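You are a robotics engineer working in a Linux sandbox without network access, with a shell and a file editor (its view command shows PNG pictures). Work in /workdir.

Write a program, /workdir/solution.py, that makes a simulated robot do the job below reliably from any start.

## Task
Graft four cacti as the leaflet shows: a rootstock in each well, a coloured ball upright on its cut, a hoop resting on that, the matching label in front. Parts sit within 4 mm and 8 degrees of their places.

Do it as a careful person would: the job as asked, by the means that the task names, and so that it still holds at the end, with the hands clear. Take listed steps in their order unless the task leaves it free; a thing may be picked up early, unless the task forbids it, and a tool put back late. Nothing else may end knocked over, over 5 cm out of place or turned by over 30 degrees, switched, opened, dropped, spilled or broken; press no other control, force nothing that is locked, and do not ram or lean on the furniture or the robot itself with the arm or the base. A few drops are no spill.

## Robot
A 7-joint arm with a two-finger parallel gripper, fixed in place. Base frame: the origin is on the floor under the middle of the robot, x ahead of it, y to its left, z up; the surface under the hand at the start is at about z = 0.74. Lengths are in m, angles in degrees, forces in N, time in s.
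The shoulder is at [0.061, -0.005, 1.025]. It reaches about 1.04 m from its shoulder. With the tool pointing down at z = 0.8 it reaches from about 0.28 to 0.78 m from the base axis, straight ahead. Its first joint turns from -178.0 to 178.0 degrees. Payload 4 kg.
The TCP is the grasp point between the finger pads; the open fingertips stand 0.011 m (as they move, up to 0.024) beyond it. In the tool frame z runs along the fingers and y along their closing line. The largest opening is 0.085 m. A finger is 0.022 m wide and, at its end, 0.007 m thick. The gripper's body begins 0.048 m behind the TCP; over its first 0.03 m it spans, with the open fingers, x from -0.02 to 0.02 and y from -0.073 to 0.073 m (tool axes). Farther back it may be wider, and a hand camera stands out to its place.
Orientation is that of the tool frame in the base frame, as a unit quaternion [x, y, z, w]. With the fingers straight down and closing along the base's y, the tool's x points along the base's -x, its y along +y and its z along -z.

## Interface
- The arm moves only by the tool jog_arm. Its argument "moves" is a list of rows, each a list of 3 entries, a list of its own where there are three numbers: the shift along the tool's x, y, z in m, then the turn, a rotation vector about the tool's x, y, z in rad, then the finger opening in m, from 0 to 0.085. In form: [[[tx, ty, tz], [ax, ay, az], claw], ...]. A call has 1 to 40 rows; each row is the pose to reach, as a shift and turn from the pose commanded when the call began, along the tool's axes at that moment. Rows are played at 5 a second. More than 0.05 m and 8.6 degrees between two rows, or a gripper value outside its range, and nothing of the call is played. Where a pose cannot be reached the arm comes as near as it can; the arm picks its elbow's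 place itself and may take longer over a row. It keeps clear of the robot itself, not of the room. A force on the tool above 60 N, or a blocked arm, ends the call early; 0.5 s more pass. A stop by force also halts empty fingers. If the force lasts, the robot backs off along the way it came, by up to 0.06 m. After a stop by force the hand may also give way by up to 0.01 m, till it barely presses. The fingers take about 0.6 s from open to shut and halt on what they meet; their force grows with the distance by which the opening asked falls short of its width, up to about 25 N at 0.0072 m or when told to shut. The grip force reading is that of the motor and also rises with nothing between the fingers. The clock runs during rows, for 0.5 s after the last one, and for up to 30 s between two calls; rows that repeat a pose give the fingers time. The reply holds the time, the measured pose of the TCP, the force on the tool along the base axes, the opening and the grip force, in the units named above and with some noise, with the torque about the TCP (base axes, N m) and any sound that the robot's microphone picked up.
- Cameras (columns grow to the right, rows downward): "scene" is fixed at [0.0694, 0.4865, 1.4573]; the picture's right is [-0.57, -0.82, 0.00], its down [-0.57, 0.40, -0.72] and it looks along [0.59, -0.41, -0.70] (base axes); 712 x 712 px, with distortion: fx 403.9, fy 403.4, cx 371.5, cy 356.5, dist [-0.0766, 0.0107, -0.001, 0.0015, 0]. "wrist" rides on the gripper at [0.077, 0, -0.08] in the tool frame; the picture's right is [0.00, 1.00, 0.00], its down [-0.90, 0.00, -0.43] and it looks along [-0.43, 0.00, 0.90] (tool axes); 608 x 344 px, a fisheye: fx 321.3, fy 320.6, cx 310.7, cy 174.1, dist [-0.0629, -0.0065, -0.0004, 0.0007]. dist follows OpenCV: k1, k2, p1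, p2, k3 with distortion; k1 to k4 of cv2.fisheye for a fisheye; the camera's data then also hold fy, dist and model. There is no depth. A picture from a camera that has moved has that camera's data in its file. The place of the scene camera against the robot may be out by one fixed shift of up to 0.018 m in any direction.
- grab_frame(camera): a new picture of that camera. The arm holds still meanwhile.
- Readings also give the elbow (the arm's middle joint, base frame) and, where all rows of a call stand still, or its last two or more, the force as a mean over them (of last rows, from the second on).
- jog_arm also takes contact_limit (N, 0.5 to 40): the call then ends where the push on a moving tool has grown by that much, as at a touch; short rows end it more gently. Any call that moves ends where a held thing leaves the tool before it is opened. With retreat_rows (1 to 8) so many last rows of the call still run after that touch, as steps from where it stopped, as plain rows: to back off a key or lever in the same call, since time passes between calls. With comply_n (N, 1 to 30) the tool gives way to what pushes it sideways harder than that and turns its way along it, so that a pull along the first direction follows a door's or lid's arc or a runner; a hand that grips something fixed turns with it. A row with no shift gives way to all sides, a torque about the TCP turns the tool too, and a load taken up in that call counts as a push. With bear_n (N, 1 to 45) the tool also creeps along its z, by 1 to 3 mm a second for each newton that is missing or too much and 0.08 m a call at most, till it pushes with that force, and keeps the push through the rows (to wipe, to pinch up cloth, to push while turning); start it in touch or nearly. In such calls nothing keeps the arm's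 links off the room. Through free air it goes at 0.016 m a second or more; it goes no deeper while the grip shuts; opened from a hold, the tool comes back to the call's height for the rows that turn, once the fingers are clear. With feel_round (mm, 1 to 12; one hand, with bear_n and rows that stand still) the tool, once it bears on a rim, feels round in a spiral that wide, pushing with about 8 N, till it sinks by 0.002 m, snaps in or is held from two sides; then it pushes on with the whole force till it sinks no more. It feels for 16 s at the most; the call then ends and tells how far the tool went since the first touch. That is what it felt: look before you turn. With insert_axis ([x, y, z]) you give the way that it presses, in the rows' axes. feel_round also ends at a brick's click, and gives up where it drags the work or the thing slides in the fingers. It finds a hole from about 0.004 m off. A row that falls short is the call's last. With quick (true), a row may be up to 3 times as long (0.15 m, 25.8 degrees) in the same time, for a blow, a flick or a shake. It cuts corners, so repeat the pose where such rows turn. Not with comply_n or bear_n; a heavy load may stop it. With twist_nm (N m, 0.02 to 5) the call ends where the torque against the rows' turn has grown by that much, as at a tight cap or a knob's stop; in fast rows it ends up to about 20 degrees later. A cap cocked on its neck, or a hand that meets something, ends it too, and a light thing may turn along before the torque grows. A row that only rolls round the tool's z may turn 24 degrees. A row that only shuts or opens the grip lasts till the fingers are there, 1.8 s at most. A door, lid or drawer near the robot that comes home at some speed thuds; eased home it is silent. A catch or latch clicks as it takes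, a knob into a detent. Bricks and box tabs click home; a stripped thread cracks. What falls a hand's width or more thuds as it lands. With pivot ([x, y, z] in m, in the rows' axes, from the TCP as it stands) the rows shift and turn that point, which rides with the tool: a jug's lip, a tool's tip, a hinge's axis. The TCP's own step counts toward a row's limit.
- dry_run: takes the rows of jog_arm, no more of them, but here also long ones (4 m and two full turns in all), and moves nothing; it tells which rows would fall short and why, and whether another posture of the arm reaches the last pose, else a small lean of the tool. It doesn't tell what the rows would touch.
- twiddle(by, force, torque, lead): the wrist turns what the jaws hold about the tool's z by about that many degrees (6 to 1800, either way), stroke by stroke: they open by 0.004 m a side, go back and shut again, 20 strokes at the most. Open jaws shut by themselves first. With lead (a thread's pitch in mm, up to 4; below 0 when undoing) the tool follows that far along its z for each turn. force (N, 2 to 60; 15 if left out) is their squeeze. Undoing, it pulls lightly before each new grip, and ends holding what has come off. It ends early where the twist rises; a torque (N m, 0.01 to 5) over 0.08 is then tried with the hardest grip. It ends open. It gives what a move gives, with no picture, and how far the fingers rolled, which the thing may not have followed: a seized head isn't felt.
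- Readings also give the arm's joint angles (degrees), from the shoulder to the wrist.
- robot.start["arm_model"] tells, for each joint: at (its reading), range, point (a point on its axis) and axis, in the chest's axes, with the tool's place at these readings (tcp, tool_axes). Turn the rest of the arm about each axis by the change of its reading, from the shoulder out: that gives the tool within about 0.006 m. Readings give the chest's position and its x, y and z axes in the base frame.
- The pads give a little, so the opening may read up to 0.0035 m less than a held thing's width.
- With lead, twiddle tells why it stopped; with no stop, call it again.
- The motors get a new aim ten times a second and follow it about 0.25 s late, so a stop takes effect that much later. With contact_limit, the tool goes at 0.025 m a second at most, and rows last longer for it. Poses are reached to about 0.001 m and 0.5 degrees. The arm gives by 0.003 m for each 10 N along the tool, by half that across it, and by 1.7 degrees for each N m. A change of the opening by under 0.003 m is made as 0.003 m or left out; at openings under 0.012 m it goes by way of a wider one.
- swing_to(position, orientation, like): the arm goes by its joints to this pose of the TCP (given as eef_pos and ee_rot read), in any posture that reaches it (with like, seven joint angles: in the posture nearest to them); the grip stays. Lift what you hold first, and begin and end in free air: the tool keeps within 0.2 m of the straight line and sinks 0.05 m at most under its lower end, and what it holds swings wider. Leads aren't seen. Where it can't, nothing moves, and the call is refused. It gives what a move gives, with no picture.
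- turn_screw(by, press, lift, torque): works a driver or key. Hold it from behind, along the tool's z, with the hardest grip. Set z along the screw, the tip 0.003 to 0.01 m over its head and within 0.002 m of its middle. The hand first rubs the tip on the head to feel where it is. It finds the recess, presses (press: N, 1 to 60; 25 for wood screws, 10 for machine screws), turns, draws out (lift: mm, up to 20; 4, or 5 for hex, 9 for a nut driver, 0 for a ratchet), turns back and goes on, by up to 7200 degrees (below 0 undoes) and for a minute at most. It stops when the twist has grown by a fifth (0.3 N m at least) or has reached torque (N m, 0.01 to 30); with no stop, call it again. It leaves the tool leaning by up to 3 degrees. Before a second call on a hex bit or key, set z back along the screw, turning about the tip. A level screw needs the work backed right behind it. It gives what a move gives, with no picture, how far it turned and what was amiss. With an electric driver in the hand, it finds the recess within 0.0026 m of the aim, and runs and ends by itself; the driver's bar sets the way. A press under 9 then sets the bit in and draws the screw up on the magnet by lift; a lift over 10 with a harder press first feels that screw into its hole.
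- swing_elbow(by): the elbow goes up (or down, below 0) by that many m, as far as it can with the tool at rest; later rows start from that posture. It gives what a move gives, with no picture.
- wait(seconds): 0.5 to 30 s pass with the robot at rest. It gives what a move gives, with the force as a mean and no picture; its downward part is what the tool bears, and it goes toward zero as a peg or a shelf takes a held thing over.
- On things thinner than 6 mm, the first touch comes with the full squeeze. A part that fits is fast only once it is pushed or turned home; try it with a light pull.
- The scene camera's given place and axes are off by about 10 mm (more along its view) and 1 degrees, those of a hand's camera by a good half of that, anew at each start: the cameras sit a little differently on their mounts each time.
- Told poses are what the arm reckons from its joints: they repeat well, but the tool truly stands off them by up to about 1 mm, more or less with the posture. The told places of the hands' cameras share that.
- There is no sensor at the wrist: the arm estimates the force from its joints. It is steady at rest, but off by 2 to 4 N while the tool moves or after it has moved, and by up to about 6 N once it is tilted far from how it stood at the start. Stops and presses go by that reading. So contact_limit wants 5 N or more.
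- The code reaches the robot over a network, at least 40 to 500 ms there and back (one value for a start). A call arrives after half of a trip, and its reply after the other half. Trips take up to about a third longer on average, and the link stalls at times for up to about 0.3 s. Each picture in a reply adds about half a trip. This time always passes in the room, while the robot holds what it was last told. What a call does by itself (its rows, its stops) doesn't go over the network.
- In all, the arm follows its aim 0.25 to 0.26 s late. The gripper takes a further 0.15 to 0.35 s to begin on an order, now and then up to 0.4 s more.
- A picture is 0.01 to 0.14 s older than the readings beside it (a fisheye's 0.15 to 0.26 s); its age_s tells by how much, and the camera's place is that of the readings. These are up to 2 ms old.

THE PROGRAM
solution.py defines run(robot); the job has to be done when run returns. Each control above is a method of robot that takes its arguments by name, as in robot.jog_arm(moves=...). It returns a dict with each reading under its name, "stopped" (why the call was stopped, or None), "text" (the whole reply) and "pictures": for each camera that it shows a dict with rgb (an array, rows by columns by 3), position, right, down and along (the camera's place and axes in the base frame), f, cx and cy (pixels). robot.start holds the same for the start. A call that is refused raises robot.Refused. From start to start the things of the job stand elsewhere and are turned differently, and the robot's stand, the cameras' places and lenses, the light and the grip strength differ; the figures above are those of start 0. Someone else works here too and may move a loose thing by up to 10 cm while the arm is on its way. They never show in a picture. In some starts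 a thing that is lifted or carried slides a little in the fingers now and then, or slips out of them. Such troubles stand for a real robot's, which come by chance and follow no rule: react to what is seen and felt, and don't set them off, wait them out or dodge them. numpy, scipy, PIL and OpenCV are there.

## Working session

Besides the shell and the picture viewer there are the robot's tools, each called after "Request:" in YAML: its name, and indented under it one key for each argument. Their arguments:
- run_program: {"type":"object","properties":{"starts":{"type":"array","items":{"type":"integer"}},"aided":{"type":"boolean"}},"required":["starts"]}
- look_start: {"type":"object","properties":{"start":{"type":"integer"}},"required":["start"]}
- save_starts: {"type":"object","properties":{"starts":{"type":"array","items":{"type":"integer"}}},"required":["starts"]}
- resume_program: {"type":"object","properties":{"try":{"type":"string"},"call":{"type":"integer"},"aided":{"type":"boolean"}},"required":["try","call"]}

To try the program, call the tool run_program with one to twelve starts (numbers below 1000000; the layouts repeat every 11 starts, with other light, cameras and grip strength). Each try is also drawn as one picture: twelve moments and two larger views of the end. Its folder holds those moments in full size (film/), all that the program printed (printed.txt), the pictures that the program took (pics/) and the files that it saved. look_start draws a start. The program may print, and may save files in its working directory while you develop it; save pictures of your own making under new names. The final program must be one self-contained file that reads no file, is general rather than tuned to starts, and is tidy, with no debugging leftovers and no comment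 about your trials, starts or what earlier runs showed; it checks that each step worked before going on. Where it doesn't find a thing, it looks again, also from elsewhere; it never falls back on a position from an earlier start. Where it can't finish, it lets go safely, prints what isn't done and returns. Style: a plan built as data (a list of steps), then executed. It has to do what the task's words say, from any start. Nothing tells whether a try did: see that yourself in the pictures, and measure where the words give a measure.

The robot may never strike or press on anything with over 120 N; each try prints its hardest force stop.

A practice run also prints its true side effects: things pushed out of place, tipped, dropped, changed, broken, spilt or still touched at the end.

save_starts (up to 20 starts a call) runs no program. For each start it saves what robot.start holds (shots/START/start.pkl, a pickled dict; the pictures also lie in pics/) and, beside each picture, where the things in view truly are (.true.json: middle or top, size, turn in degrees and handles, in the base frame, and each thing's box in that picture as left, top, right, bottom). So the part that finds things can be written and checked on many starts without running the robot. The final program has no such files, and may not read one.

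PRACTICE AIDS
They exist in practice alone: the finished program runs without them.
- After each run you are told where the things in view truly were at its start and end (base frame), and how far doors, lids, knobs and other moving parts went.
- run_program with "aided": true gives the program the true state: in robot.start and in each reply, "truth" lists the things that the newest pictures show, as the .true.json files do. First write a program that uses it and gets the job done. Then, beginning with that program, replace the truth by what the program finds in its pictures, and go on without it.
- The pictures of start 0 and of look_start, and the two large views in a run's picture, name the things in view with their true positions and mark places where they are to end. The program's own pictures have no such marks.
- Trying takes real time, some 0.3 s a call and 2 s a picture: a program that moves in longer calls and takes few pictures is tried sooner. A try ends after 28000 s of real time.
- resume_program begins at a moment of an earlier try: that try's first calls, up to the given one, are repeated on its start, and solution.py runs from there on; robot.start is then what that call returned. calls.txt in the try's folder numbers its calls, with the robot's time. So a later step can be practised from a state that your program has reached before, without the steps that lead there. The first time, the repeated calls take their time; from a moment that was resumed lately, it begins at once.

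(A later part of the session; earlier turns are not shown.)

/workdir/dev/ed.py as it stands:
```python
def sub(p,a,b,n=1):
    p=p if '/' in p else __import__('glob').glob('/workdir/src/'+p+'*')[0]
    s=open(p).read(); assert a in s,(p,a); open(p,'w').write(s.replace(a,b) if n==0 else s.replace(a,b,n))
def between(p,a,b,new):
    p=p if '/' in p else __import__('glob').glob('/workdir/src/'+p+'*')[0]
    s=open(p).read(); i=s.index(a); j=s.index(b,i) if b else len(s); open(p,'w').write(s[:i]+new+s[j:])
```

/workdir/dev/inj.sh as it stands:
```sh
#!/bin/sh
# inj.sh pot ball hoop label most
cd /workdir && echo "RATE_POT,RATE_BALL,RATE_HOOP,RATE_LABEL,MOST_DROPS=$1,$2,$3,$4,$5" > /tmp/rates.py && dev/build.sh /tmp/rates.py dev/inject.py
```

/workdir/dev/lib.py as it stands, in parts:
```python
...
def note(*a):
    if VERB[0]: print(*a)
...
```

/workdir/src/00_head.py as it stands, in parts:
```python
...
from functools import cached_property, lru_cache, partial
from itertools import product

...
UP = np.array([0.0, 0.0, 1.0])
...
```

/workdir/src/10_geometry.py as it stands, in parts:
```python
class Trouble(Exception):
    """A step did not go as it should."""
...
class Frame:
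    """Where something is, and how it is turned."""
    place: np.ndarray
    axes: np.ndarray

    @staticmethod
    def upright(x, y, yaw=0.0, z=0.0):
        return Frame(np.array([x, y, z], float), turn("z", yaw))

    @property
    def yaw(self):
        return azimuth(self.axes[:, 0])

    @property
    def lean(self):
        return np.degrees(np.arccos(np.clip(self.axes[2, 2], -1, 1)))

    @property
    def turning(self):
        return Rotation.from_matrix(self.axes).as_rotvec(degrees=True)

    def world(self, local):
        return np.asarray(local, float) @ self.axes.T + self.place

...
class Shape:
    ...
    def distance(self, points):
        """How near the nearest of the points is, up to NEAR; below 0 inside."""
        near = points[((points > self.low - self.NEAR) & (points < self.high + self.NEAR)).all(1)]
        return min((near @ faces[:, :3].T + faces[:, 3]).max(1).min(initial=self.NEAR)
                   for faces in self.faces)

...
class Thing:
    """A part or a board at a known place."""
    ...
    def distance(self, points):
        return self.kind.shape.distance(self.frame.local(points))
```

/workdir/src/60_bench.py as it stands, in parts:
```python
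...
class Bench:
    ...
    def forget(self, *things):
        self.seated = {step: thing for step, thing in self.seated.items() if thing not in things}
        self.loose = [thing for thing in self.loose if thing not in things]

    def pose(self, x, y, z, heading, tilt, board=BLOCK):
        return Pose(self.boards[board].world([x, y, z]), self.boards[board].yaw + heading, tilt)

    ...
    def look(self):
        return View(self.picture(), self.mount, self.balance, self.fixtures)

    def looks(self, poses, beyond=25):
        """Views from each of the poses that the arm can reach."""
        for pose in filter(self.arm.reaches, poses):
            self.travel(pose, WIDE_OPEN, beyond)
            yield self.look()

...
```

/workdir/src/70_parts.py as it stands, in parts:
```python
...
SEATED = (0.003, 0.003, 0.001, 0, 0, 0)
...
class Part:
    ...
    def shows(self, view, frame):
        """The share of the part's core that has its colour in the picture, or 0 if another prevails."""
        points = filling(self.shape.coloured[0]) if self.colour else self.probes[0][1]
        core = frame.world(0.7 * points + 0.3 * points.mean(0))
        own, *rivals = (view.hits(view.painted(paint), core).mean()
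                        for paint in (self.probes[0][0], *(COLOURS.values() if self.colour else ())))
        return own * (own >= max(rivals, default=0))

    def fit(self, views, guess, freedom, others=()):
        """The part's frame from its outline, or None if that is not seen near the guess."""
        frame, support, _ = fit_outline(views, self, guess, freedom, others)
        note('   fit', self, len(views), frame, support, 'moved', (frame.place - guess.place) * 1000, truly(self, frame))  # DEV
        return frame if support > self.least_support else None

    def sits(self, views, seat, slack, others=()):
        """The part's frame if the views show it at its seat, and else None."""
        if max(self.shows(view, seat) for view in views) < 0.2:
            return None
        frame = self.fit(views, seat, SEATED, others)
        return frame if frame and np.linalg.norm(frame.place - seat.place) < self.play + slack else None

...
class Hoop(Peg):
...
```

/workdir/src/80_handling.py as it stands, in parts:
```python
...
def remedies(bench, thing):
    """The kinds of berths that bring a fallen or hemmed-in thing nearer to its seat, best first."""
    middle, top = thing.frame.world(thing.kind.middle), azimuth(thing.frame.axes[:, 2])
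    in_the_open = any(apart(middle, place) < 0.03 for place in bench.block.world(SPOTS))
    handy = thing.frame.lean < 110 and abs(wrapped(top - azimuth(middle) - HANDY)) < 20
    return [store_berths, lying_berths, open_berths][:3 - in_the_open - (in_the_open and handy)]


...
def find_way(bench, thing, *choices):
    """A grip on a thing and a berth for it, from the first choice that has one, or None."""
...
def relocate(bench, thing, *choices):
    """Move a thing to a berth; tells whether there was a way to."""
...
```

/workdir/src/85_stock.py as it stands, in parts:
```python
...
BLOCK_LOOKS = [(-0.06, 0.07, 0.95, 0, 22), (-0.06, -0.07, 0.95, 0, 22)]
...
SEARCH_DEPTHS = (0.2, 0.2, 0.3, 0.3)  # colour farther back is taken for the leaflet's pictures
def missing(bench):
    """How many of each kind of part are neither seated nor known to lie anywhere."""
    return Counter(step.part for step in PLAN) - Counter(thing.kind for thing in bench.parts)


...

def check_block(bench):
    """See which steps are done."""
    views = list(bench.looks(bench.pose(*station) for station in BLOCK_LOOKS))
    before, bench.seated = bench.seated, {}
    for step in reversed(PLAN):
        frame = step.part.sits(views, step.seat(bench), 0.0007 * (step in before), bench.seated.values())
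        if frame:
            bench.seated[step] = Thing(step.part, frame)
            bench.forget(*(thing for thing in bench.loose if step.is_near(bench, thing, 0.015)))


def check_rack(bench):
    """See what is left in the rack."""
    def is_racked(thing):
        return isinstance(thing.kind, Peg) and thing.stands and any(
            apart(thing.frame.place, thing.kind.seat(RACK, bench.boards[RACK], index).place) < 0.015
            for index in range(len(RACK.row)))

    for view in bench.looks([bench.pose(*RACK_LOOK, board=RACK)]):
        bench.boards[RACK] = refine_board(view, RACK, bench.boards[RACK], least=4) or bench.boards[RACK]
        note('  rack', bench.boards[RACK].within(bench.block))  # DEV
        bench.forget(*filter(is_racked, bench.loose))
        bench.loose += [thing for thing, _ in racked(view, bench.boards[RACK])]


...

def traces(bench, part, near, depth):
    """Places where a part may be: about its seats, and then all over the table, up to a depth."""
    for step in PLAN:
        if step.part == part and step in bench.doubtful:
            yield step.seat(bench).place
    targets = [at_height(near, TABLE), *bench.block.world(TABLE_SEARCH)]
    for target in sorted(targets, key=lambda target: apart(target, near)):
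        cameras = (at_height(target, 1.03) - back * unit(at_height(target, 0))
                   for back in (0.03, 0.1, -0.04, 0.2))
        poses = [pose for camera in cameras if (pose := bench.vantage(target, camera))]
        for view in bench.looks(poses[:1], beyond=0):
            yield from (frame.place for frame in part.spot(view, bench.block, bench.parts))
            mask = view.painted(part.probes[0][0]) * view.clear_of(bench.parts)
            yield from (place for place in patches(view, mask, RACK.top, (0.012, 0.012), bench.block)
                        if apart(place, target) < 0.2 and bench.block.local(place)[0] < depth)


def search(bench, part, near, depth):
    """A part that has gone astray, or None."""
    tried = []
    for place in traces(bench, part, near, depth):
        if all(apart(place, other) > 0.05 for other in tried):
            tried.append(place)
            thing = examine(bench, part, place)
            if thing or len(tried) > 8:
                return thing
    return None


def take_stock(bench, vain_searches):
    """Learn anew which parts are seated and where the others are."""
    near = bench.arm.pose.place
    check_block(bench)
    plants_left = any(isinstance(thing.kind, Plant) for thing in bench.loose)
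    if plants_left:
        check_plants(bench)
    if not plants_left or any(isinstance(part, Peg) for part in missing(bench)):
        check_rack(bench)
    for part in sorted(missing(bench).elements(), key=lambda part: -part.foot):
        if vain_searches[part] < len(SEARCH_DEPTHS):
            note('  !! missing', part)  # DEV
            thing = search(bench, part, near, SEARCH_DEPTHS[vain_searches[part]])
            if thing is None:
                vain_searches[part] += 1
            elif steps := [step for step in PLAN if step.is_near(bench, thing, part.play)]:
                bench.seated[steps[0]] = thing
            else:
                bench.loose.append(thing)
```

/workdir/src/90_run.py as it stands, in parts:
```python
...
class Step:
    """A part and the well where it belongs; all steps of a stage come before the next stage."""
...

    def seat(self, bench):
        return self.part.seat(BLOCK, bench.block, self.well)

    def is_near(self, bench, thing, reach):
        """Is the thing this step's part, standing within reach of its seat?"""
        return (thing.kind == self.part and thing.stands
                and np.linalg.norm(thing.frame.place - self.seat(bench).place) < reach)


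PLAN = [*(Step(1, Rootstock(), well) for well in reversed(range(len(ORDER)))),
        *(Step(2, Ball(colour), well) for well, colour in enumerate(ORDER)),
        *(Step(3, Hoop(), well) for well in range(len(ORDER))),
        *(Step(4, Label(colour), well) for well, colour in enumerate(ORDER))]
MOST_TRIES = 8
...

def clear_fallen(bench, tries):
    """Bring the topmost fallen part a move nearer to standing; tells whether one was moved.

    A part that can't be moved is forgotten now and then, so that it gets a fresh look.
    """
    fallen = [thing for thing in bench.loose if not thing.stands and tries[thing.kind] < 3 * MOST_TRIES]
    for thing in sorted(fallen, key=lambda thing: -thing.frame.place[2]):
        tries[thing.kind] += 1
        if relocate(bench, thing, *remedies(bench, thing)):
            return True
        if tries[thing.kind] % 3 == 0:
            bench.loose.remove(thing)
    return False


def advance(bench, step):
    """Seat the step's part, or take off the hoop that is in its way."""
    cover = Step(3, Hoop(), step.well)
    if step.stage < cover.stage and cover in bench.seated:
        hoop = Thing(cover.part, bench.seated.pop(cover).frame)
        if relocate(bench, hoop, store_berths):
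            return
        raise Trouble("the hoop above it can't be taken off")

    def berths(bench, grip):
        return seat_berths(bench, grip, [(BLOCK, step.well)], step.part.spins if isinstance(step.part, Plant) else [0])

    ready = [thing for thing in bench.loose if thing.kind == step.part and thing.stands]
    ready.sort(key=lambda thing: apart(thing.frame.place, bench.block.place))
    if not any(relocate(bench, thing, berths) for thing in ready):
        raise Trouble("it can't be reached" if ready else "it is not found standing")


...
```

```bash
cd /workdir && cat > /tmp/e.py <<'EOF'
exec(open('/workdir/dev/ed.py').read())
between('85','def check_block','def check_rack','''def check_block(bench):
    """See which steps are done; returns those whose part shows at its seat but is not found on it."""
    views = list(bench.looks(bench.pose(*station) for station in BLOCK_LOOKS))
    before, bench.seated, doubtful = bench.seated, {}, []
    for step in reversed(PLAN):
        frame = step.part.sits(views, step.seat(bench), 0.0007 * (step in before), bench.seated.values())
        if frame:
            bench.seated[step] = Thing(step.part, frame)
            bench.forget(*(thing for thing in bench.loose if step.is_near(bench, thing, 0.015)))
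        elif step.part.glimpsed(views, step.seat(bench)):
            doubtful.append(step)
    return doubtful


''')
sub('70','''    def sits(self, views, seat, slack, others=()):
        """The part's frame if the views show it at its seat, and else None."""
        if max(self.shows(view, seat) for view in views) < 0.2:
            return None
        frame = self.fit(views, seat, SEATED, others)
''','''    def glimpsed(self, views, frame):
        return any(self.shows(view, frame) >= 0.2 for view in views)

    def sits(self, views, seat, slack, others=()):
        """The part's frame if the views show it at its seat, and else None."""
        frame = self.glimpsed(views, seat) and self.fit(views, seat, SEATED, others)
''')
between('85','def traces','    targets = [','''def traces(bench, part, near, depth):
    """Places all over the table, up to a depth behind the block, where a part may be."""
''')
sub('85','''def search(bench, part, near, depth):
    """A part that has gone astray, or None."""
    tried = []
    for place in traces(bench, part, near, depth):
''','''def search(bench, part, places):
    """A part that has gone astray, or None if it is at none of the places."""
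    tried = []
    for place in places:
''')
sub('85','''    check_block(bench)
    plants_left''','''    doubtful = check_block(bench)
    plants_left''')
between('85','    for part in sorted(missing(bench).elements()','            if thing is None:','''    covered = Counter(step.part for step in doubtful if step.cover in bench.seated)
    for part in sorted((missing(bench) - covered).elements(), key=lambda part: -part.foot):
        if vain_searches[part] < len(SEARCH_DEPTHS):
            note('  !! missing', part, [str(step) for step in doubtful])  # DEV
            seats = [step.seat(bench).place for step in doubtful
                     if step.part == part and step not in bench.seated]
            elsewhere = traces(bench, part, near, SEARCH_DEPTHS[vain_searches[part]])
            thing = search(bench, part, chain(seats, elsewhere))
''')
sub('00','from itertools import product','from itertools import chain, product')
sub('90','''    def seat(self, bench):''','''    @property
    def cover(self):
        """The step whose hoop comes to rest above this step's part, if there is one."""
        return Step(3, Hoop(), self.well) if isinstance(self.part, Plant) else None

    def seat(self, bench):''')
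between('90','    cover = Step(3','    def berths','''    if step.cover in bench.seated:
        if relocate(bench, bench.seated[step.cover], store_berths):
            return
        raise Trouble("the hoop above it can't be taken off")

''')
between('90','def clear_fallen','def advance','''def make_room(bench, thing):
    """Take off the seated part that most hinders picking up a thing; tells whether there was one."""
    removable = {step: other for step, other in bench.seated.items() if step.stage > 1}
    bare = copy(bench)
    bare.forget(*removable.values())
    way = find_way(bare, thing, *remedies(bench, thing))
    if way is None:
        return False
    grip, _ = way
    hand = np.concatenate([grip.pose.frame.world(grip.hand) + z * UP for z in (0, 0.025, 0.05)])
    step = min(removable, key=lambda step: removable[step].distance(hand))
    return relocate(bench, bench.seated.get(step.cover, removable[step]), store_berths)


def clear_fallen(bench, tries):
    """Bring the topmost fallen part a move nearer to standing; tells whether anything was moved.

    A part that can't be moved is forgotten now and then, so that it gets a fresh look.
    """
    fallen = [thing for thing in bench.loose if not thing.stands and tries[thing.kind] < 3 * MOST_TRIES]
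    for thing in sorted(fallen, key=lambda thing: -thing.frame.place[2]):
        tries[thing.kind] += 1
        if relocate(bench, thing, *remedies(bench, thing)) or make_room(bench, thing):
            return True
        if tries[thing.kind] % 3 == 0:
            bench.forget(thing)
    return False


''')
EOF
python3 /tmp/e.py && dev/inj.sh .2 .2 .3 .3 6 && cat dev/inject.py && cat src/10_geometry.py | sed -n 95,192p
```

```text
# ---- development: make held parts fall
import os as _os
_RATES = dict(Rootstock=RATE_POT, Ball=RATE_BALL, Hoop=RATE_HOOP, Label=RATE_LABEL)
_carry, _play = Bench.carry, Arm.play
_drop = dict(left=None, count=0)
def _carry_dropping(self, goal, corners):
    dice = _drop.setdefault('dice', np.random.default_rng(int(abs(self.mount[0]) * 1e9)))
    if _drop['count'] < MOST_DROPS and dice.random() < _RATES[type(self.arm.load.part).__name__] * (1 if self.arm.hand.carrying(self.arm.load.held).lean < 10 else 0.2):
        _drop.update(left=int(dice.random() < 0.7), at=dice.random())
    _carry(self, goal, corners)
def _play_dropping(self, goals, speed, beyond=25, **options):
    if self.load is None: _drop['left'] = None
    if _drop['left'] is None: return _play(self, goals, speed, beyond, **options)
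    if _drop['left'] > 0:
        _drop['left'] -= 1; return _play(self, goals, speed, beyond, **options)
    _drop['left'] = None; _drop['count'] += 1
    frames, last = self.path(self.pose, goals, speed, beyond)
    k = int(_drop['at'] * len(frames)); frames = (frames + frames[-1:] * 4)[:k + 3]
    note('  !! DROP', self.load.part, k, frames[-1])
    opens = [self.opening] * k + [min(self.load.width + 0.006, 0.085)] * 6 + [self.opening] * 4
    frames += frames[-1:] * 7
    for first in range(0, len(frames), 40):
        batch = frames[first:first + 40]
        rows = [[row.place.tolist(), Rotation.from_matrix(row.axes).as_rotvec().tolist(), o] for row, o in zip((frame.within(self.aim) for frame in batch), opens[first:])]
        self.reading = self.robot.jog_arm(moves=rows); self.aim = batch[-1]
        if self.reading['stopped']: break
    self.adopt_measured(); self.load = None
    raise Trouble("it slipped out of the fingers")
Bench.carry, Arm.play = _carry_dropping, _play_dropping
    roll: float = 0.0

    @staticmethod
    def of(frame):
        axis = np.cross(frame.axes[:, 2], UP)
        leaning = unit(axis) * (180 - frame.lean)
        heading = azimuth(rotation(-leaning) @ frame.axes[:, 1]) - 90
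        roll, nod, _ = leaning @ turn("z", heading)
        return Pose(frame.place, heading, -nod, roll)

    @cached_property
    def axes(self):
        return turn("z", self.heading) @ rotation([self.roll, -self.tilt, 0]) * [-1, 1, -1]

    @property
    def leaning(self):
        """Tilt and roll as a rotation vector in the base frame."""
        return turn("z", self.heading) @ [self.roll, -self.tilt, 0]

    @property
    def frame(self):
        return Frame(self.place, self.axes)

    def shifted(self, by):
        return replace(self, place=self.place + by)

    def raised_to(self, z):
        return replace(self, place=at_height(self.place, z))

    @staticmethod
    def bringing(tool_point, target, heading, tilt=0.0):
        """The pose that brings a point given in the tool frame to `target`."""
        pose = Pose(np.asarray(target, float), heading, tilt)
        return pose.shifted(-pose.axes @ np.asarray(tool_point, float))


def box(xs, ys, zs):
    return np.array(list(product(xs, ys, zs)))


def rounded(core, radius):
    """Points that lie round a solid's corners by that radius."""
    return np.concatenate(core[:, None] + radius * unit(box(*[(-1, 0, 1)] * 3)))


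def lathe(*rings, sides=36):
    """Points round the z axis on rings given as (height, radius)."""
    angles = np.linspace(0, 2 * np.pi, sides, endpoint=False)
    return np.array([[r * np.cos(a), r * np.sin(a), z] for z, r in rings for a in angles])


def filling(solid, count=60):
    """Points strewn through a convex solid."""
    dice = np.random.default_rng(0)
    first, second = dice.choice(solid, (2, count))
    return first + dice.uniform(0.02, 0.5, (count, 1)) * (second - first)


class Shape:
    """Convex solids, each given by its corners: those that bear a part's colour, and the rest."""
    NEAR = 0.015

    def __init__(self, coloured=(), plain=()):
        self.coloured, self.solids = coloured, (*coloured, *plain)
        self.faces = [np.unique(ConvexHull(s).equations.round(6), axis=0) for s in self.solids]
        self.points = np.concatenate([*self.solids, *map(filling, self.solids)])
        self.low, self.high = self.points.min(0), self.points.max(0)

    def distance(self, points):
        """How near the nearest of the points is, up to NEAR; below 0 inside."""
        near = points[((points > self.low - self.NEAR) & (points < self.high + self.NEAR)).all(1)]
        return min((near @ faces[:, :3].T + faces[:, 3]).max(1).min(initial=self.NEAR)
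                   for faces in self.faces)

    def hides(self, points, eye):
        """For each point: does a solid stand between it and the eye?"""
        hidden = np.zeros(points.shape[:-1], bool)
        for faces in self.faces:
            at_point, at_eye = (p @ faces[:, :3].T + faces[:, 3] + 1e-4 for p in (points, eye))
            crossing = at_point / (at_point - at_eye + 1e-12)
            hidden |= (np.where(at_eye < at_point, crossing, 0).max(-1, initial=0)
                       < np.where(at_eye < at_point, 1, crossing).min(-1, initial=1))
        return hidden


@dataclass(frozen=True, eq=False)
class Thing:
    """A part or a board at a known place."""
    kind: object
    frame: Frame

    @property
    def stands(self):
        return self.frame.lean < self.kind.most_lean

    def distance(self, points):
        return self.kind.shape.distance(self.frame.local(points))
```

Request:
run_program:
  starts: [121,127,128,129]
  aided: true

```text
start 121: the program ran to its end; ended at 1020 s after 466 calls; force stops 0; side effects: none; picture: runs/027_start121/film.png
truly, at the start (base frame, m): potted rootstock middle [0.776, -0.052, 0.785], turned -69.0 degrees; red cactus ball middle [0.553, 0.107, 0.753], turned -122.0 degrees; grafting hoop middle [0.553, -0.415, 0.812], turned -13.0 degrees; red plant label middle [0.455, -0.442, 0.782], turned -103.0 degrees; potted rootstock middle [0.714, 0.206, 0.785], turned -80.0 degrees; yellow cactus ball middle [0.619, 0.06, 0.753], turned -114.0 degrees; grafting hoop middle [0.542, -0.464, 0.812], turned -13.0 degrees; yellow plant label middle [0.432, -0.539, 0.782], turned -103.0 degrees; potted rootstock middle [0.782, 0.088, 0.785], turned -95.0 degrees; pink cactus ball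 middle [0.577, 0.167, 0.753], turned -79.0 degrees; grafting hoop middle [0.53, -0.513, 0.812], turned -13.0 degrees; pink plant label middle [0.466, -0.393, 0.782], turned -103.0 degrees; potted rootstock middle [0.842, 0.152, 0.785], turned -110.0 degrees; orange cactus ball middle [0.538, 0.05, 0.753], turned -127.0 degrees; grafting hoop middle [0.519, -0.561, 0.812], turned -13.0 degrees; orange plant label middle [0.443, -0.49, 0.782], turned -103.0 degrees
truly, at the end (base frame, m): potted rootstock middle [0.581, -0.276, 0.795], turned -97.0 degrees; red cactus ball middle [0.635, -0.042, 0.853], turned -136.0 degrees; grafting hoop middle [0.635, -0.042, 0.818], turned -13.0 degrees; red plant label middle [0.57, -0.027, 0.788], turned -103.0 degrees; potted rootstock middle [0.617, -0.119, 0.795], turned -108.0 degrees; yellow cactus ball middle [0.616, -0.119, 0.853], turned 68.0 degrees; grafting hoop middle [0.617, -0.12, 0.818], turned -13.0 degrees; yellow plant label middle [0.552, -0.105, 0.788], turned -103.0 degrees; potted rootstock middle [0.598, -0.197, 0.795], turned -116.0 degrees; pink cactus ball middle [0.599, -0.198, 0.853], turned -118.0 degrees; grafting hoop middle [0.599, -0.198, 0.818], turned -13.0 degrees; pink plant label middle [0.534, -0.183, 0.788], turned -103.0 degrees; potted rootstock middle [0.635, -0.043, 0.795], turned -168.0 degrees; orange cactus ball middle [0.58, -0.276, 0.853], turned -171.0 degrees; grafting hoop middle [0.581, -0.276, 0.818], turned -13.0 degrees; orange plant label middle [0.516, -0.261, 0.788], turned -103.0 degrees
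Trouble with the rootstock at well 3: it slipped out of the fingers.
Trouble with the pink ball at well 3: it slipped out of the fingers.
All four cacti are grafted.

start 127: the program ran to its end; ended at 1506 s after 633 calls; force stops 0; side effects: none; picture: runs/027_start127/film.png
truly, at the start (base frame, m): potted rootstock middle [0.583, 0.108, 0.785], turned -93.0 degrees; red cactus ball middle [0.541, 0.221, 0.753], turned -78.0 degrees; grafting hoop middle [0.621, -0.405, 0.812], turned 4.0 degrees; red plant label middle [0.535, -0.459, 0.782], turned -86.0 degrees; potted rootstock middle [0.604, 0.194, 0.785], turned -166.0 degrees; yellow cactus ball middle [0.428, -0.015, 0.753], turned -88.0 degrees; grafting hoop middle [0.625, -0.455, 0.812], turned 4.0 degrees; yellow plant label middle [0.541, -0.559, 0.782], turned -86.0 degrees; potted rootstock middle [0.685, 0.055, 0.785], turned -70.0 degrees; pink cactus ball middle [0.439, 0.196, 0.753], turned -110.0 degrees; grafting hoop middle [0.628, -0.505, 0.812], turned 4.0 degrees; pink plant label middle [0.531, -0.409, 0.782], turned -86.0 degrees; potted rootstock middle [0.725, 0.249, 0.785], turned -61.0 degrees; orange cactus ball middle [0.455, 0.14, 0.753], turned -117.0 degrees; grafting hoop middle [0.631, -0.555, 0.812], turned 4.0 degrees; orange plant label middle [0.538, -0.509, 0.782], turned -86.0 degrees
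truly, at the end (base frame, m): potted rootstock middle [0.602, -0.183, 0.795], turned -119.0 degrees; red cactus ball middle [0.591, -0.025, 0.853], turned -145.0 degrees; grafting hoop middle [0.591, -0.024, 0.818], turned 4.0 degrees; red plant label middle [0.525, -0.029, 0.788], turned -86.0 degrees; potted rootstock middle [0.597, -0.103, 0.795], turned 167.0 degrees; yellow cactus ball middle [0.596, -0.104, 0.853], turned -96.0 degrees; grafting hoop middle [0.596, -0.104, 0.818], turned 4.0 degrees; yellow plant label middle [0.531, -0.109, 0.788], turned -86.0 degrees; potted rootstock middle [0.607, -0.263, 0.795], turned -97.0 degrees; pink cactus ball middle [0.601, -0.184, 0.853], turned -155.0 degrees; grafting hoop middle [0.602, -0.184, 0.818], turned 4.0 degrees; pink plant label middle [0.536, -0.189, 0.788], turned -86.0 degrees; potted rootstock middle [0.591, -0.024, 0.795], turned -87.0 degrees; orange cactus ball middle [0.607, -0.264, 0.853], turned -158.0 degrees; grafting hoop middle [0.608, -0.263, 0.818], turned 4.0 degrees; orange plant label middle [0.541, -0.268, 0.788], turned -86.0 degrees
Trouble with the red ball at well 1: it slipped out of the fingers.
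Trouble with the hoop at well 1: it slipped out of the fingers.
Trouble with the hoop at well 1: it slipped out of the fingers.
Trouble with the red label at well 1: it slipped out of the fingers.
All four cacti are grafted.

start 128: the program ran to its end; ended at 3209 s after 1367 calls; force stops 1, the hardest at 60 N; side effects: none; picture: runs/027_start128/film.png
truly, at the start (base frame, m): potted rootstock middle [0.624, 0.231, 0.785], turned -112.0 degrees; red cactus ball middle [0.514, 0.337, 0.753], turned -78.0 degrees; grafting hoop middle [0.654, -0.265, 0.812], turned 4.0 degrees; red plant label middle [0.568, -0.32, 0.782], turned -86.0 degrees; potted rootstock middle [0.627, 0.379, 0.785], turned -38.0 degrees; yellow cactus ball middle [0.429, 0.139, 0.753], turned -104.0 degrees; grafting hoop middle [0.658, -0.315, 0.812], turned 4.0 degrees; yellow plant label middle [0.575, -0.42, 0.782], turned -86.0 degrees; potted rootstock middle [0.752, 0.274, 0.785], turned -69.0 degrees; pink cactus ball middle [0.467, 0.445, 0.753], turned -123.0 degrees; grafting hoop middle [0.661, -0.365, 0.812], turned 4.0 degrees; pink plant label middle [0.564, -0.27, 0.782], turned -86.0 degrees; potted rootstock middle [0.754, 0.378, 0.785], turned -106.0 degrees; orange cactus ball middle [0.423, 0.24, 0.753], turned -123.0 degrees; grafting hoop middle [0.665, -0.415, 0.812], turned 4.0 degrees; orange plant label middle [0.571, -0.37, 0.782], turned -86.0 degrees
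truly, at the end (base frame, m): potted rootstock middle [0.639, -0.124, 0.795], turned -138.0 degrees; red cactus ball middle [0.621, 0.115, 0.853], turned -104.0 degrees; grafting hoop middle [0.62, 0.114, 0.818], turned -176.0 degrees; red plant label middle [0.555, 0.11, 0.788], turned -86.0 degrees; potted rootstock middle [0.626, 0.035, 0.795], turned -70.0 degrees; yellow cactus ball middle [0.626, 0.035, 0.853], turned -115.0 degrees; grafting hoop middle [0.626, 0.035, 0.818], turned 4.0 degrees; yellow plant label middle [0.561, 0.03, 0.788], turned -86.0 degrees; potted rootstock middle [0.633, -0.044, 0.795], turned -50.0 degrees; pink cactus ball middle [0.632, -0.045, 0.853], turned -175.0 degrees; grafting hoop middle [0.619, -0.319, 0.781], turned 25.0 degrees; pink plant label middle [0.566, -0.049, 0.788], turned 94.0 degrees; potted rootstock middle [0.622, 0.116, 0.795], turned 64.0 degrees; orange cactus ball middle [0.639, -0.124, 0.853], turned -159.0 degrees; grafting hoop middle [0.632, -0.045, 0.818], turned 4.0 degrees; orange plant label middle [0.571, -0.37, 0.782], turned -86.0 degrees
Trouble with the rootstock at well 2: it is no longer there.
Trouble with the pink ball at well 3: it slipped out of the fingers.
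Trouble with the orange ball at well 4: it slipped out of the fingers.
Trouble with the hoop at well 1: it slipped out of the fingers.
Trouble with the hoop at well 3: it slipped out of the fingers.
Trouble with the hoop at well 3: the fingers did not close on it.
Trouble with the hoop at well 3: something is in the fingers' way.
Trouble with the hoop at well 3: something is in the fingers' way.
Trouble with the hoop at well 3: something is in the fingers' way.
Trouble with the hoop at well 3: something is in the fingers' way.
Trouble with the hoop at well 3: something is in the fingers' way.
Trouble with the hoop at well 3: something is in the fingers' way.
Trouble with the hoop at well 3: something is in the fingers' way.
Trouble with the hoop at well 3: something is in the fingers' way.
Trouble with the hoop at well 3: something is in the fingers' way.
Trouble with the hoop at well 3: something is in the fingers' way.
Trouble with the hoop at well 3: something is in the fingers' way.
Trouble with the hoop at well 3: something is in the fingers' way.
Trouble with the hoop at well 3: something is in the fingers' way.
Trouble with the hoop at well 3: something is in the fingers' way.
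Trouble with the hoop at well 3: something is in the fingers' way.
Trouble with the hoop at well 3: something is in the fingers' way.
Trouble with the hoop at well 3: something is in the fingers' way.
Trouble with the hoop at well 3: something is in the fingers' way.
Trouble with the hoop at well 3: something is in the fingers' way.
Trouble with the hoop at well 3: something is in the fingers' way.
Trouble with the hoop at well 3: something is in the fingers' way.
Trouble with the hoop at well 3: something is in the fingers' way.
Trouble with the hoop at well 4: it is not found standing.
Trouble with the hoop at well 4: it is not found standing.
Trouble with the hoop at well 4: it is not found standing.
Trouble with the hoop at well 4: it is not found standing.
Trouble with the hoop at well 4: it is not found standing.
Trouble with the hoop at well 4: it is not found standing.
Trouble with the hoop at well 4: it is not found standing.
Trouble with the hoop at well 4: it is not found standing.
Trouble with the pink label at well 3: it slipped out of the fingers.
Not done: the hoop at well 4, the orange label at well 4.

start 129: the program ran to its end; ended at 1151 s after 498 calls; force stops 0; side effects: none; picture: runs/027_start129/film.png
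truly, at the start (base frame, m): potted rootstock middle [0.621, 0.067, 0.785], turned -117.0 degrees; red cactus ball middle [0.484, 0.23, 0.753], turned -127.0 degrees; grafting hoop middle [0.533, -0.427, 0.812], turned -9.0 degrees; red plant label middle [0.437, -0.46, 0.782], turned -99.0 degrees; potted rootstock middle [0.651, 0.166, 0.785], turned -90.0 degrees; yellow cactus ball middle [0.444, 0.078, 0.753], turned 107.0 degrees; grafting hoop middle [0.525, -0.476, 0.812], turned -9.0 degrees; yellow plant label middle [0.421, -0.559, 0.782], turned -99.0 degrees; potted rootstock middle [0.703, -0.006, 0.785], turned -95.0 degrees; pink cactus ball middle [0.579, 0.256, 0.753], turned -122.0 degrees; grafting hoop middle [0.517, -0.525, 0.812], turned -9.0 degrees; pink plant label middle [0.445, -0.411, 0.782], turned -99.0 degrees; potted rootstock middle [0.741, 0.176, 0.785], turned 143.0 degrees; orange cactus ball middle [0.543, 0.1, 0.753], turned -96.0 degrees; grafting hoop middle [0.509, -0.575, 0.812], turned -9.0 degrees; orange plant label middle [0.429, -0.509, 0.782], turned -99.0 degrees
truly, at the end (base frame, m): potted rootstock middle [0.564, -0.206, 0.795], turned 165.0 degrees; red cactus ball middle [0.589, -0.049, 0.853], turned -158.0 degrees; grafting hoop middle [0.589, -0.049, 0.818], turned -9.0 degrees; red plant label middle [0.524, -0.039, 0.788], turned -99.0 degrees; potted rootstock middle [0.576, -0.127, 0.795], turned -129.0 degrees; yellow cactus ball middle [0.576, -0.128, 0.853], turned 84.0 degrees; grafting hoop middle [0.576, -0.128, 0.818], turned -9.0 degrees; yellow plant label middle [0.511, -0.117, 0.788], turned -99.0 degrees; potted rootstock middle [0.551, -0.285, 0.795], turned -89.0 degrees; pink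 cactus ball middle [0.563, -0.207, 0.853], turned -175.0 degrees; grafting hoop middle [0.564, -0.207, 0.818], turned -9.0 degrees; pink plant label middle [0.498, -0.196, 0.788], turned -99.0 degrees; potted rootstock middle [0.587, -0.049, 0.795], turned 134.0 degrees; orange cactus ball middle [0.55, -0.285, 0.853], turned -135.0 degrees; grafting hoop middle [0.551, -0.286, 0.818], turned -9.0 degrees; orange plant label middle [0.485, -0.276, 0.788], turned -99.0 degrees
Trouble with the rootstock at well 3: it slipped out of the fingers.
Trouble with the red ball at well 1: it is no longer there.
Trouble with the red label at well 1: it slipped out of the fingers.
All four cacti are grafted.
```

```bash
cd /workdir && cat dev/story.py | head -40; python3 dev/story.py 027_start128 560 800 | cut -c1-220 | head -70
```

```text
import sys,re,numpy as np
txt=open('/workdir/runs/%s/out.txt'%sys.argv[1]).read(); lo,hi=(map(int,sys.argv[2:4]) if len(sys.argv)>2 else (0,1e9))
x,y,a=map(float,re.search(r'calib .* F\((\S+) (\S+) \S+ y(\S+)',txt).groups()); c,s=np.cos(np.radians(a)),np.sin(np.radians(a))
def loc(m):
    X,Y,Z,h,t=map(float,m.groups()[1:]); X-=x; Y-=y
    return '%s(%.0f %.0f %.0f %.0f° %.0f°)'%(m.group(1),(c*X+s*Y)*1e3,(c*Y-s*X)*1e3,(Z-.74)*1e3,(h-a+180)%360-180,t)
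pic=0; last=None; n=0
for l in txt.split('\n'):
    m=re.search(r'\[pic (\d+)',l)
    if m: pic=int(m.group(1))
    if lo<=pic<=hi and re.search(r'^==|relocate|examined|TROUBLE|DROP|no way|missing|missed|cramped|Error',l) and 'slipped' not in l or 'left the tool' in l and lo<=pic<=hi:
        l=re.sub(r'([FP])\((\S+) (\S+) (\S+) [yh](\S+) [lt](\S+)\)',loc,l.strip()); l=re.sub(r'examined (.*?) \[.*?\]',r'ex \1',l); l=re.sub(r'TRUE-est \[(.*?)\] yaw \S+',lambda m:'e%.0f'%np.linalg.norm(list(map(float,m.group(1).split()))),l)
        l=l.replace('relocate ','> ').replace('_berths','').replace('!! ','').replace('the ','').replace('TROUBLE ','!')
        if 'missed' in l: l='miss'
        if 'left tool' in l: l='LEFT'
        print(('\n%d '%pic if l.startswith('==') else '; ')+l,end='')
print()
; !something is in fingers' way; missing hoop []; ex hoop F(-12 -371 41 21° 90°) e1 tilt 90
586 == hoop at well 3; > hoop F(-12 -371 41 21° 90°) P(-40 -296 52 -69° -15°) 0.08 lying P(-198 -217 22 65° -15°) (); !something is in fingers' way; missing hoop []; ex hoop F(-12 -371 41 21° 90°) e1 tilt 90
613 == hoop at well 3; > hoop F(-12 -371 41 21° 90°) P(-41 -295 52 -69° -15°) 0.08 lying P(-198 -217 22 65° -15°) (); !something is in fingers' way; missing hoop []; ex hoop F(-12 -371 41 21° 90°) e1 tilt 90
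641 == hoop at well 3; > hoop F(-12 -371 41 21° 90°) P(-40 -296 52 -69° -15°) 0.08 lying P(-198 -217 22 65° -15°) (); !something is in fingers' way; missing hoop []; ex hoop F(-12 -371 41 21° 90°) e1 tilt 90
668 == hoop at well 3; > hoop F(-12 -371 41 21° 90°) P(-40 -296 52 -69° -15°) 0.08 lying P(-198 -217 22 65° -15°) (); !something is in fingers' way; missing hoop []; ex hoop F(-12 -371 41 21° 90°) e1 tilt 90
696 == hoop at well 3; > hoop F(-12 -371 41 21° 90°) P(-40 -296 52 -69° -15°) 0.08 lying P(-198 -217 22 65° -15°) (); !something is in fingers' way; missing hoop []; ex hoop F(-12 -371 41 21° 90°) e1 tilt 90
723 == hoop at well 3; > hoop F(-12 -371 41 21° 90°) P(-40 -296 52 -69° -15°) 0.08 lying P(-198 -217 22 65° -15°) (); !something is in fingers' way; missing hoop []; ex hoop F(-12 -371 41 21° 90°) e0 tilt 90
750 == hoop at well 3; > hoop F(-12 -371 41 21° 90°) P(-41 -296 52 -69° -15°) 0.08 lying P(-198 -217 22 65° -15°) (); !something is in fingers' way; missing hoop []; ex hoop F(-12 -371 41 21° 90°) e0 tilt 90
777 == hoop at well 3; > hoop F(-12 -371 41 21° 90°) P(-41 -296 52 -69° -15°) 0.08 lying P(-198 -217 22 65° -15°) (); !something is in fingers' way; missing hoop []
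```

View /workdir/runs/027_start128/film.png

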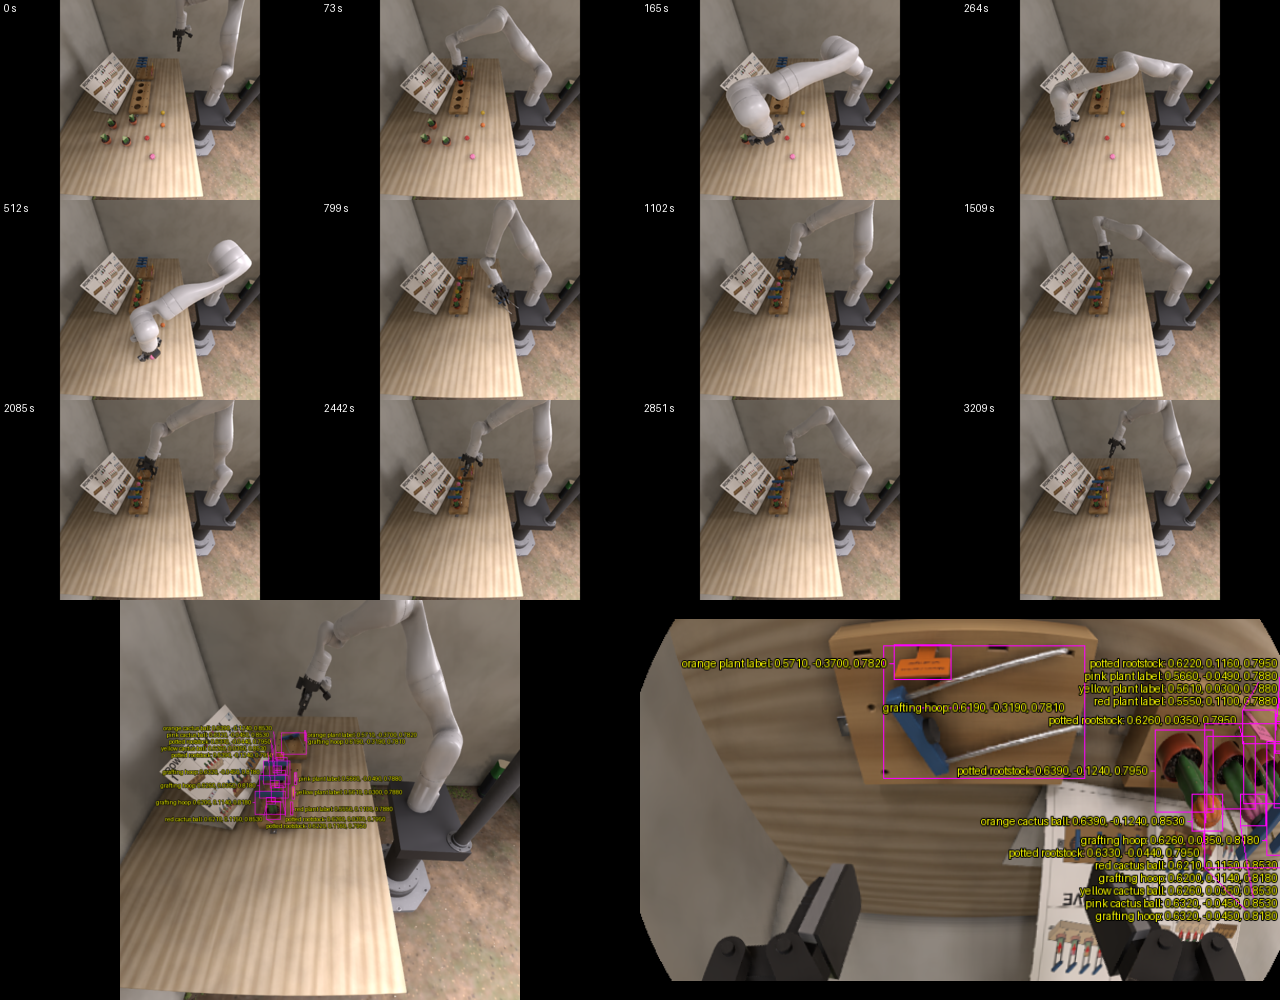

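```bash
cd /workdir && python3 dev/story.py 027_start128 440 590 | cut -c1-320; grep -n "pic 58[0-9]\|pic 59[0-9]" -A4 runs/027_start128/out.txt | grep -v "fit" | head -40; awk '$1>=586 && $1<=594' runs/027_start128/moves.txt | cut -c1-220; grep -n "60" runs/027_start128/out.txt | grep call | head
```

```text
448 == hoop at well 3; > hoop F(5 -360 134 0° 0°) P(-22 -360 141 0° 10°) 0.016 berths P(-26 -40 147 0° 10°) (2,); DROP hoop 5 F(-22 -360 199 -180° 170°); missing hoop []; ex hoop F(-12 -371 41 21° 90°) e1 tilt 90
474 == hoop at well 3; > hoop F(-12 -371 41 21° 90°) P(0 -298 62 -69° -5°) 0.004 lying P(-225 -185 32 65° -5°) (); !fingers did not close on it; missing hoop []; ex hoop F(-12 -371 41 21° 90°) e0 tilt 90
502 == hoop at well 3; > hoop F(-12 -371 41 21° 90°) P(-41 -296 52 -69° -15°) 0.08 lying P(-198 -217 22 65° -15°) (); !something is in fingers' way; missing hoop []; ex hoop F(-12 -371 41 21° 90°) e0 tilt 90
531 == hoop at well 3; > hoop F(-12 -371 41 21° 90°) P(-41 -296 52 -69° -15°) 0.08 lying P(-198 -217 22 65° -15°) (); !something is in fingers' way; missing hoop []; ex hoop F(-12 -371 41 21° 90°) e1 tilt 90
559 == hoop at well 3; > hoop F(-12 -371 41 21° 90°) P(-40 -296 52 -69° -15°) 0.08 lying P(-198 -217 22 65° -15°) (); !something is in fingers' way; missing hoop []; ex hoop F(-12 -371 41 21° 90°) e1 tilt 90
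586 == hoop at well 3; > hoop F(-12 -371 41 21° 90°) P(-40 -296 52 -69° -15°) 0.08 lying P(-198 -217 22 65° -15°) (); !something is in fingers' way
615:  [pic 581]
616:  [pic 583]
617:  [pic 586]
--
627:  [pic 588]
628-  TROUBLE something is in the fingers' way
629:  [pic 595]
630:  [pic 599]
587 jog_arm 1291.5 [0.6117, -0.3024, 0.8386] [-35.9, 67.3, -13.0, 33.1, 3.4, 92.6, 144.5] [1.3, -0.2, 0.1] 0.0853 0.1  
589 jog_arm 1292.7 [0.6116, -0.3024, 0.8385] [-35.9, 67.2, -13.0, 33.2, 3.4, 92.5, 144.5] [0.6, -0.7, 0.1] 0.0853 0.1  
590 jog_arm 1294.6 [0.6123, -0.3025, 0.8216] [-35.9, 68.1, -12.9, 34.4, 3.6, 90.4, 144.5] [1.6, 1.0, -1.1] 0.0853 0.0  stopped in row 6: the force on the tool changed by as much a
591 jog_arm 1296.2 [0.6113, -0.3027, 0.8217] [-35.9, 67.9, -12.9, 34.7, 3.7, 90.3, 144.5] [2.1, -0.3, -0.4] 0.0853 0.1  
592 jog_arm 1298.0 [0.616, -0.3127, 0.8647] [-35.5, 68.7, -12.9, 24.9, 3.6, 99.2, 144.9] [0.8, -2.1, -1.1] 0.0853 0.0  
593 jog_arm 1299.0 [0.617, -0.313, 0.9008] [-34.8, 68.9, -12.8, 17.6, 3.5, 106.1, 144.7] [1.8, -1.0, -1.6] 0.0853 0.0  
594 jog_arm 1302.7 [0.5649, 0.0612, 0.9513] [-13.7, 21.9, -28.2, 105.8, 22.2, 34.5, 157.3] [0.3, -1.6, -0.3] 0.0853 0.0  
482:  [call 479] None stopped in row 1: the force on the tool passed its limit at 60 N (the readings are from after the stop); the commanded pose is now the measured one
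```

```bash
cd /workdir && awk '$1>=474 && $1<=483' runs/027_start128/moves.txt | cut -c1-220; sed -n 472,486p runs/027_start128/out.txt | cut -c1-250; sed -n 1,45p src/30_block.py; cat dev/plan.py; cat dev/fallplan.py
```

```text
475 jog_arm 1008.5 [0.6524, -0.3023, 0.8476] [-33.2, 65.0, -18.1, 35.8, 13.2, 84.6, 138.4] [2.0, 0.2, -0.8] 0.022 0.0  
477 jog_arm 1009.8 [0.6533, -0.3009, 0.8479] [-33.1, 65.0, -18.1, 35.6, 13.2, 84.7, 138.3] [-0.4, -1.3, -0.9] 0.022 0.1  
478 jog_arm 1012.5 [0.6531, -0.301, 0.8021] [-33.3, 67.1, -17.8, 39.6, 13.7, 78.6, 138.1] [-0.2, -0.4, -0.1] 0.022 0.2  
479 jog_arm 1013.7 [0.6534, -0.3022, 0.8034] [-33.4, 67.1, -17.8, 39.4, 13.8, 78.7, 138.1] [-0.7, 0.1, 1.0] 0.0 10.6  stopped in row 1: the force on the tool passed its limit at 
480 jog_arm 1015.3 [0.653, -0.3023, 0.8026] [-33.4, 67.0, -17.8, 39.6, 13.8, 78.5, 138.1] [0.9, -0.6, -1.3] 0.012 0.1  
481 jog_arm 1017.1 [0.655, -0.3052, 0.8479] [-33.0, 65.4, -18.0, 34.8, 13.4, 84.8, 138.8] [0.0, -0.3, -0.9] 0.012 0.0  
482 jog_arm 1018.6 [0.6548, -0.3056, 0.9195] [-31.8, 64.0, -17.9, 24.3, 13.1, 96.3, 139.9] [-0.4, -1.1, -1.5] 0.012 0.0  
483 jog_arm 1022.1 [0.5657, 0.061, 0.9508] [-19.3, 23.7, -36.4, 105.4, 29.0, 36.2, 151.3] [1.4, -1.8, -1.0] 0.0853 0.1  
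   fit hoop 4 F(0.6451 -0.3748 0.7803 y25.6 l98.1) 0.8889
   fit hoop 4 F(0.6451 -0.3748 0.7803 y25.6 l98.1) 0.8889
   fit hoop 4 F(0.6451 -0.3748 0.7803 y25.6 l98.1) 0.8889
   fit hoop 4 F(0.6451 -0.3748 0.7803 y25.6 l90.9) 0.8889
   fit hoop 4 F(0.6452 -0.3751 0.7801 y25.5 l90.9) 0.8873
   fit hoop 4 F(0.6452 -0.3751 0.7801 y25.5 l90.9) 0.8873
  examined hoop [ 0.67  -0.364  0.77 ] F(0.6452 -0.3751 0.7810 y25.5 l90.0) TRUE-est [-0.6  0.1 -0. ] yaw 26.0 tilt 90
== the hoop at well 3
  relocate hoop F(0.6452 -0.3751 0.7810 y25.5 l90.0) P(0.6524 -0.3017 0.8023 h-64.5 t-5.0) 0.004 lying_berths P(0.4194 -0.2055 0.7723 h69.4 t-5.0) ()
  [pic 476]
  [call 479] None stopped in row 1: the force on the tool passed its limit at 60 N (the readings are from after the stop); the commanded pose is now the measured one
  width 0.0 10.6 [-0.7, 0.1, 1.0]
  TROUBLE the fingers did not close on it
  [pic 484]
  [pic 488]


# ---------------------------------------------------------------- the block and the rack

WOOD_COLOUR = np.array([1.28, 1.0, 0.69])


class Board:
    """A wooden board with a row of four places, each with a slot and two holes."""
    CHAMFER, HOLE, SLOT = 0.0015, (0.0027, 0.0027), (0.0015, 0.0065)

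    def __init__(self, top, pitch, slot_x, half_length):
        self.top, self.slot_x, self.half_length = top, slot_x, half_length
        self.row = pitch * np.array([1.5, 0.5, -0.5, -1.5])
        self.marks = [(np.array([x, y, top - self.CHAMFER]), size) for y in self.row
                      for x, size in ((slot_x, self.SLOT), (-LEG_X, self.HOLE), (LEG_X, self.HOLE))]
        xs, ends = np.array([slot_x - 0.014, 0.055]), np.array([-1, 1])
        brackets = box(xs.mean() + 0.012 * ends, (half_length + 0.022) * ends, (TABLE, TABLE + 0.004))
        self.shape = Shape(plain=(box(xs, half_length * ends, (TABLE - 0.02, top)), brackets))


BLOCK = Board(top=0.776, pitch=0.08, slot_x=-0.066, half_length=0.165)
RACK = Board(top=0.770, pitch=0.05, slot_x=-0.090, half_length=0.100)


def is_wood(rgb):
    red, green, blue = np.moveaxis(rgb, -1, 0)
    return (red > green) & (green > 1.15 * blue) & (green > 0.55 * red) & (red > 40)


def spot_block(view):
    """A rough frame of the block from its row of four dark wells, or None."""
    cell = 0.003
    xs, ys = np.arange(-0.3, 1.1, cell), np.arange(-1.0, 1.0, cell)
    rgb, seen = view.level_map(view.rgb, xs, ys, BLOCK.top)
    light = blurred(np.log(rgb[..., 0] + rgb[..., 1] + 10), 1.0)

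    def beside(image, distance, angle):
        dx, dy = distance / cell * turn("z", angle)[:2, 0]
        return cv2.warpAffine(image, np.float32([[1, 0, -dx], [0, 1, -dy]]), image.shape[::-1])

    rims = np.sort([beside(light, 0.031, a) - beside(light, 0.016, a) for a in range(0, 360, 30)], 0)
    wood = cv2.blur(is_wood(rgb).astype(np.float32), (21, 21))
    well = (np.clip(rims[:6].mean(0), 0, 0.4) * seen * wood).astype(np.float32)
    best, found = 0.4, None
exec(open('/workdir/dev/lib.py').read()); exec(open('/workdir/dev/fake.py').read())
import time
for s in range(11):
    b=fake_bench(s); out=[]; t0=time.time()
    for st in PLAN:
        try:
            advance(b,st); P=np.array([l[0] for l in b.log]); 
            w=('!near%.2f'%P[:,0].min() if P[:,0].min()<.27 else '')+('!far%.3f'%P[:,0].max() if P[:,0].max()>.722 else '')+('!reach' if P[:,1].min()<1 else '')+('!spin' if max(abs(l[1]) for l in b.log)>200 else '')
            out.append('t%d/%d%s'%(b.grip.pose.tilt,[n for n in NOTES if 'carry' in n[0]][-1][1]*1000,w))
        except Trouble as e: out.append('FAIL')
        b.seated[st]=Thing(st.part,st.part.seat(BLOCK,b.block,st.well))
    print(s,*out,'%.0fs'%(time.time()-t0))
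# offline: random fallen parts, is there a way?
exec(open('/workdir/dev/lib.py').read()); exec(open('/workdir/dev/fake.py').read())
import time,collections
def job(a):
    name,seed=a; dice=np.random.default_rng(seed); s=[0,2,3,4,6,7,8,9,10,1,5][seed%11]
    done={'pot':0,'ball':4,'hoop':8,'label':12}[name]+dice.integers(4 if s not in(1,5) else 1); b=fake_bench(s,done); part=PLAN[done].part
    b.loose.remove(min((t for t in b.loose if t.kind==part),key=lambda t:apart(t.frame.place,b.block.place)))
    while True:
        lo,hi={'pot':((-.15,-.2),(.15,.4)),'ball':((-.24,-.2),(.1,.45))}.get(name,((-.22,-.5),(.08,.2))); x,y=dice.uniform(lo,hi)
        lean=dice.choice([52,70,89,102,129,180]) if name=='ball' else part.lying_lean
        f=Frame(np.zeros(3),turn('z',dice.uniform(0,360))@turn('x' if name=='hoop' else 'y',lean))
        for level in (TABLE,RACK.top,BLOCK.top):
            g=Frame(b.block.world([x,y,level])-at_height(f.world(part.middle),f.world(part.shape.points)[:,2].min()),f.axes)
            if b.rooms(g.world(part.shape.points)).min()>-1e-4: break
        else: continue
        if level==TABLE or b.rooms(b.block.world([[x,y,level-.002]]))[1:3].min()<0: break
    t=Thing(part,g); b.loose.append(t); seq=''; t0=time.time()
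    for i in range(4):
        if not relocate(b,t,*remedies(b,t)): seq+='X'; break
        k=[n for n in NOTES if 'relocate' in n[0]][-1][5][0]; seq+=k
        if k=='s': break
        t=Thing(part,b.berth.pose.frame.carrying(b.grip.held)); b.loose.append(t)
    return seq,time.time()-t0,'L%d done%d (%.3f %.3f) z%.3f lean%d top%.0f'%(s,done,x,y,level,lean,wrapped(azimuth(g.axes[:,2])-b.block.yaw))
import multiprocessing as mp
with mp.Pool(2) as pool:
    for name in sys.argv[2:]:
        R=pool.map(job,[(name,i) for i in range(int(sys.argv[1]))],1); print(name,collections.Counter(r[0] for r in R),'%.0fs'%max(r[1] for r in R),*[r[0]+' '+r[2] for r in R if r[0][-1]!='s'],sep='\n  ',flush=True)
```

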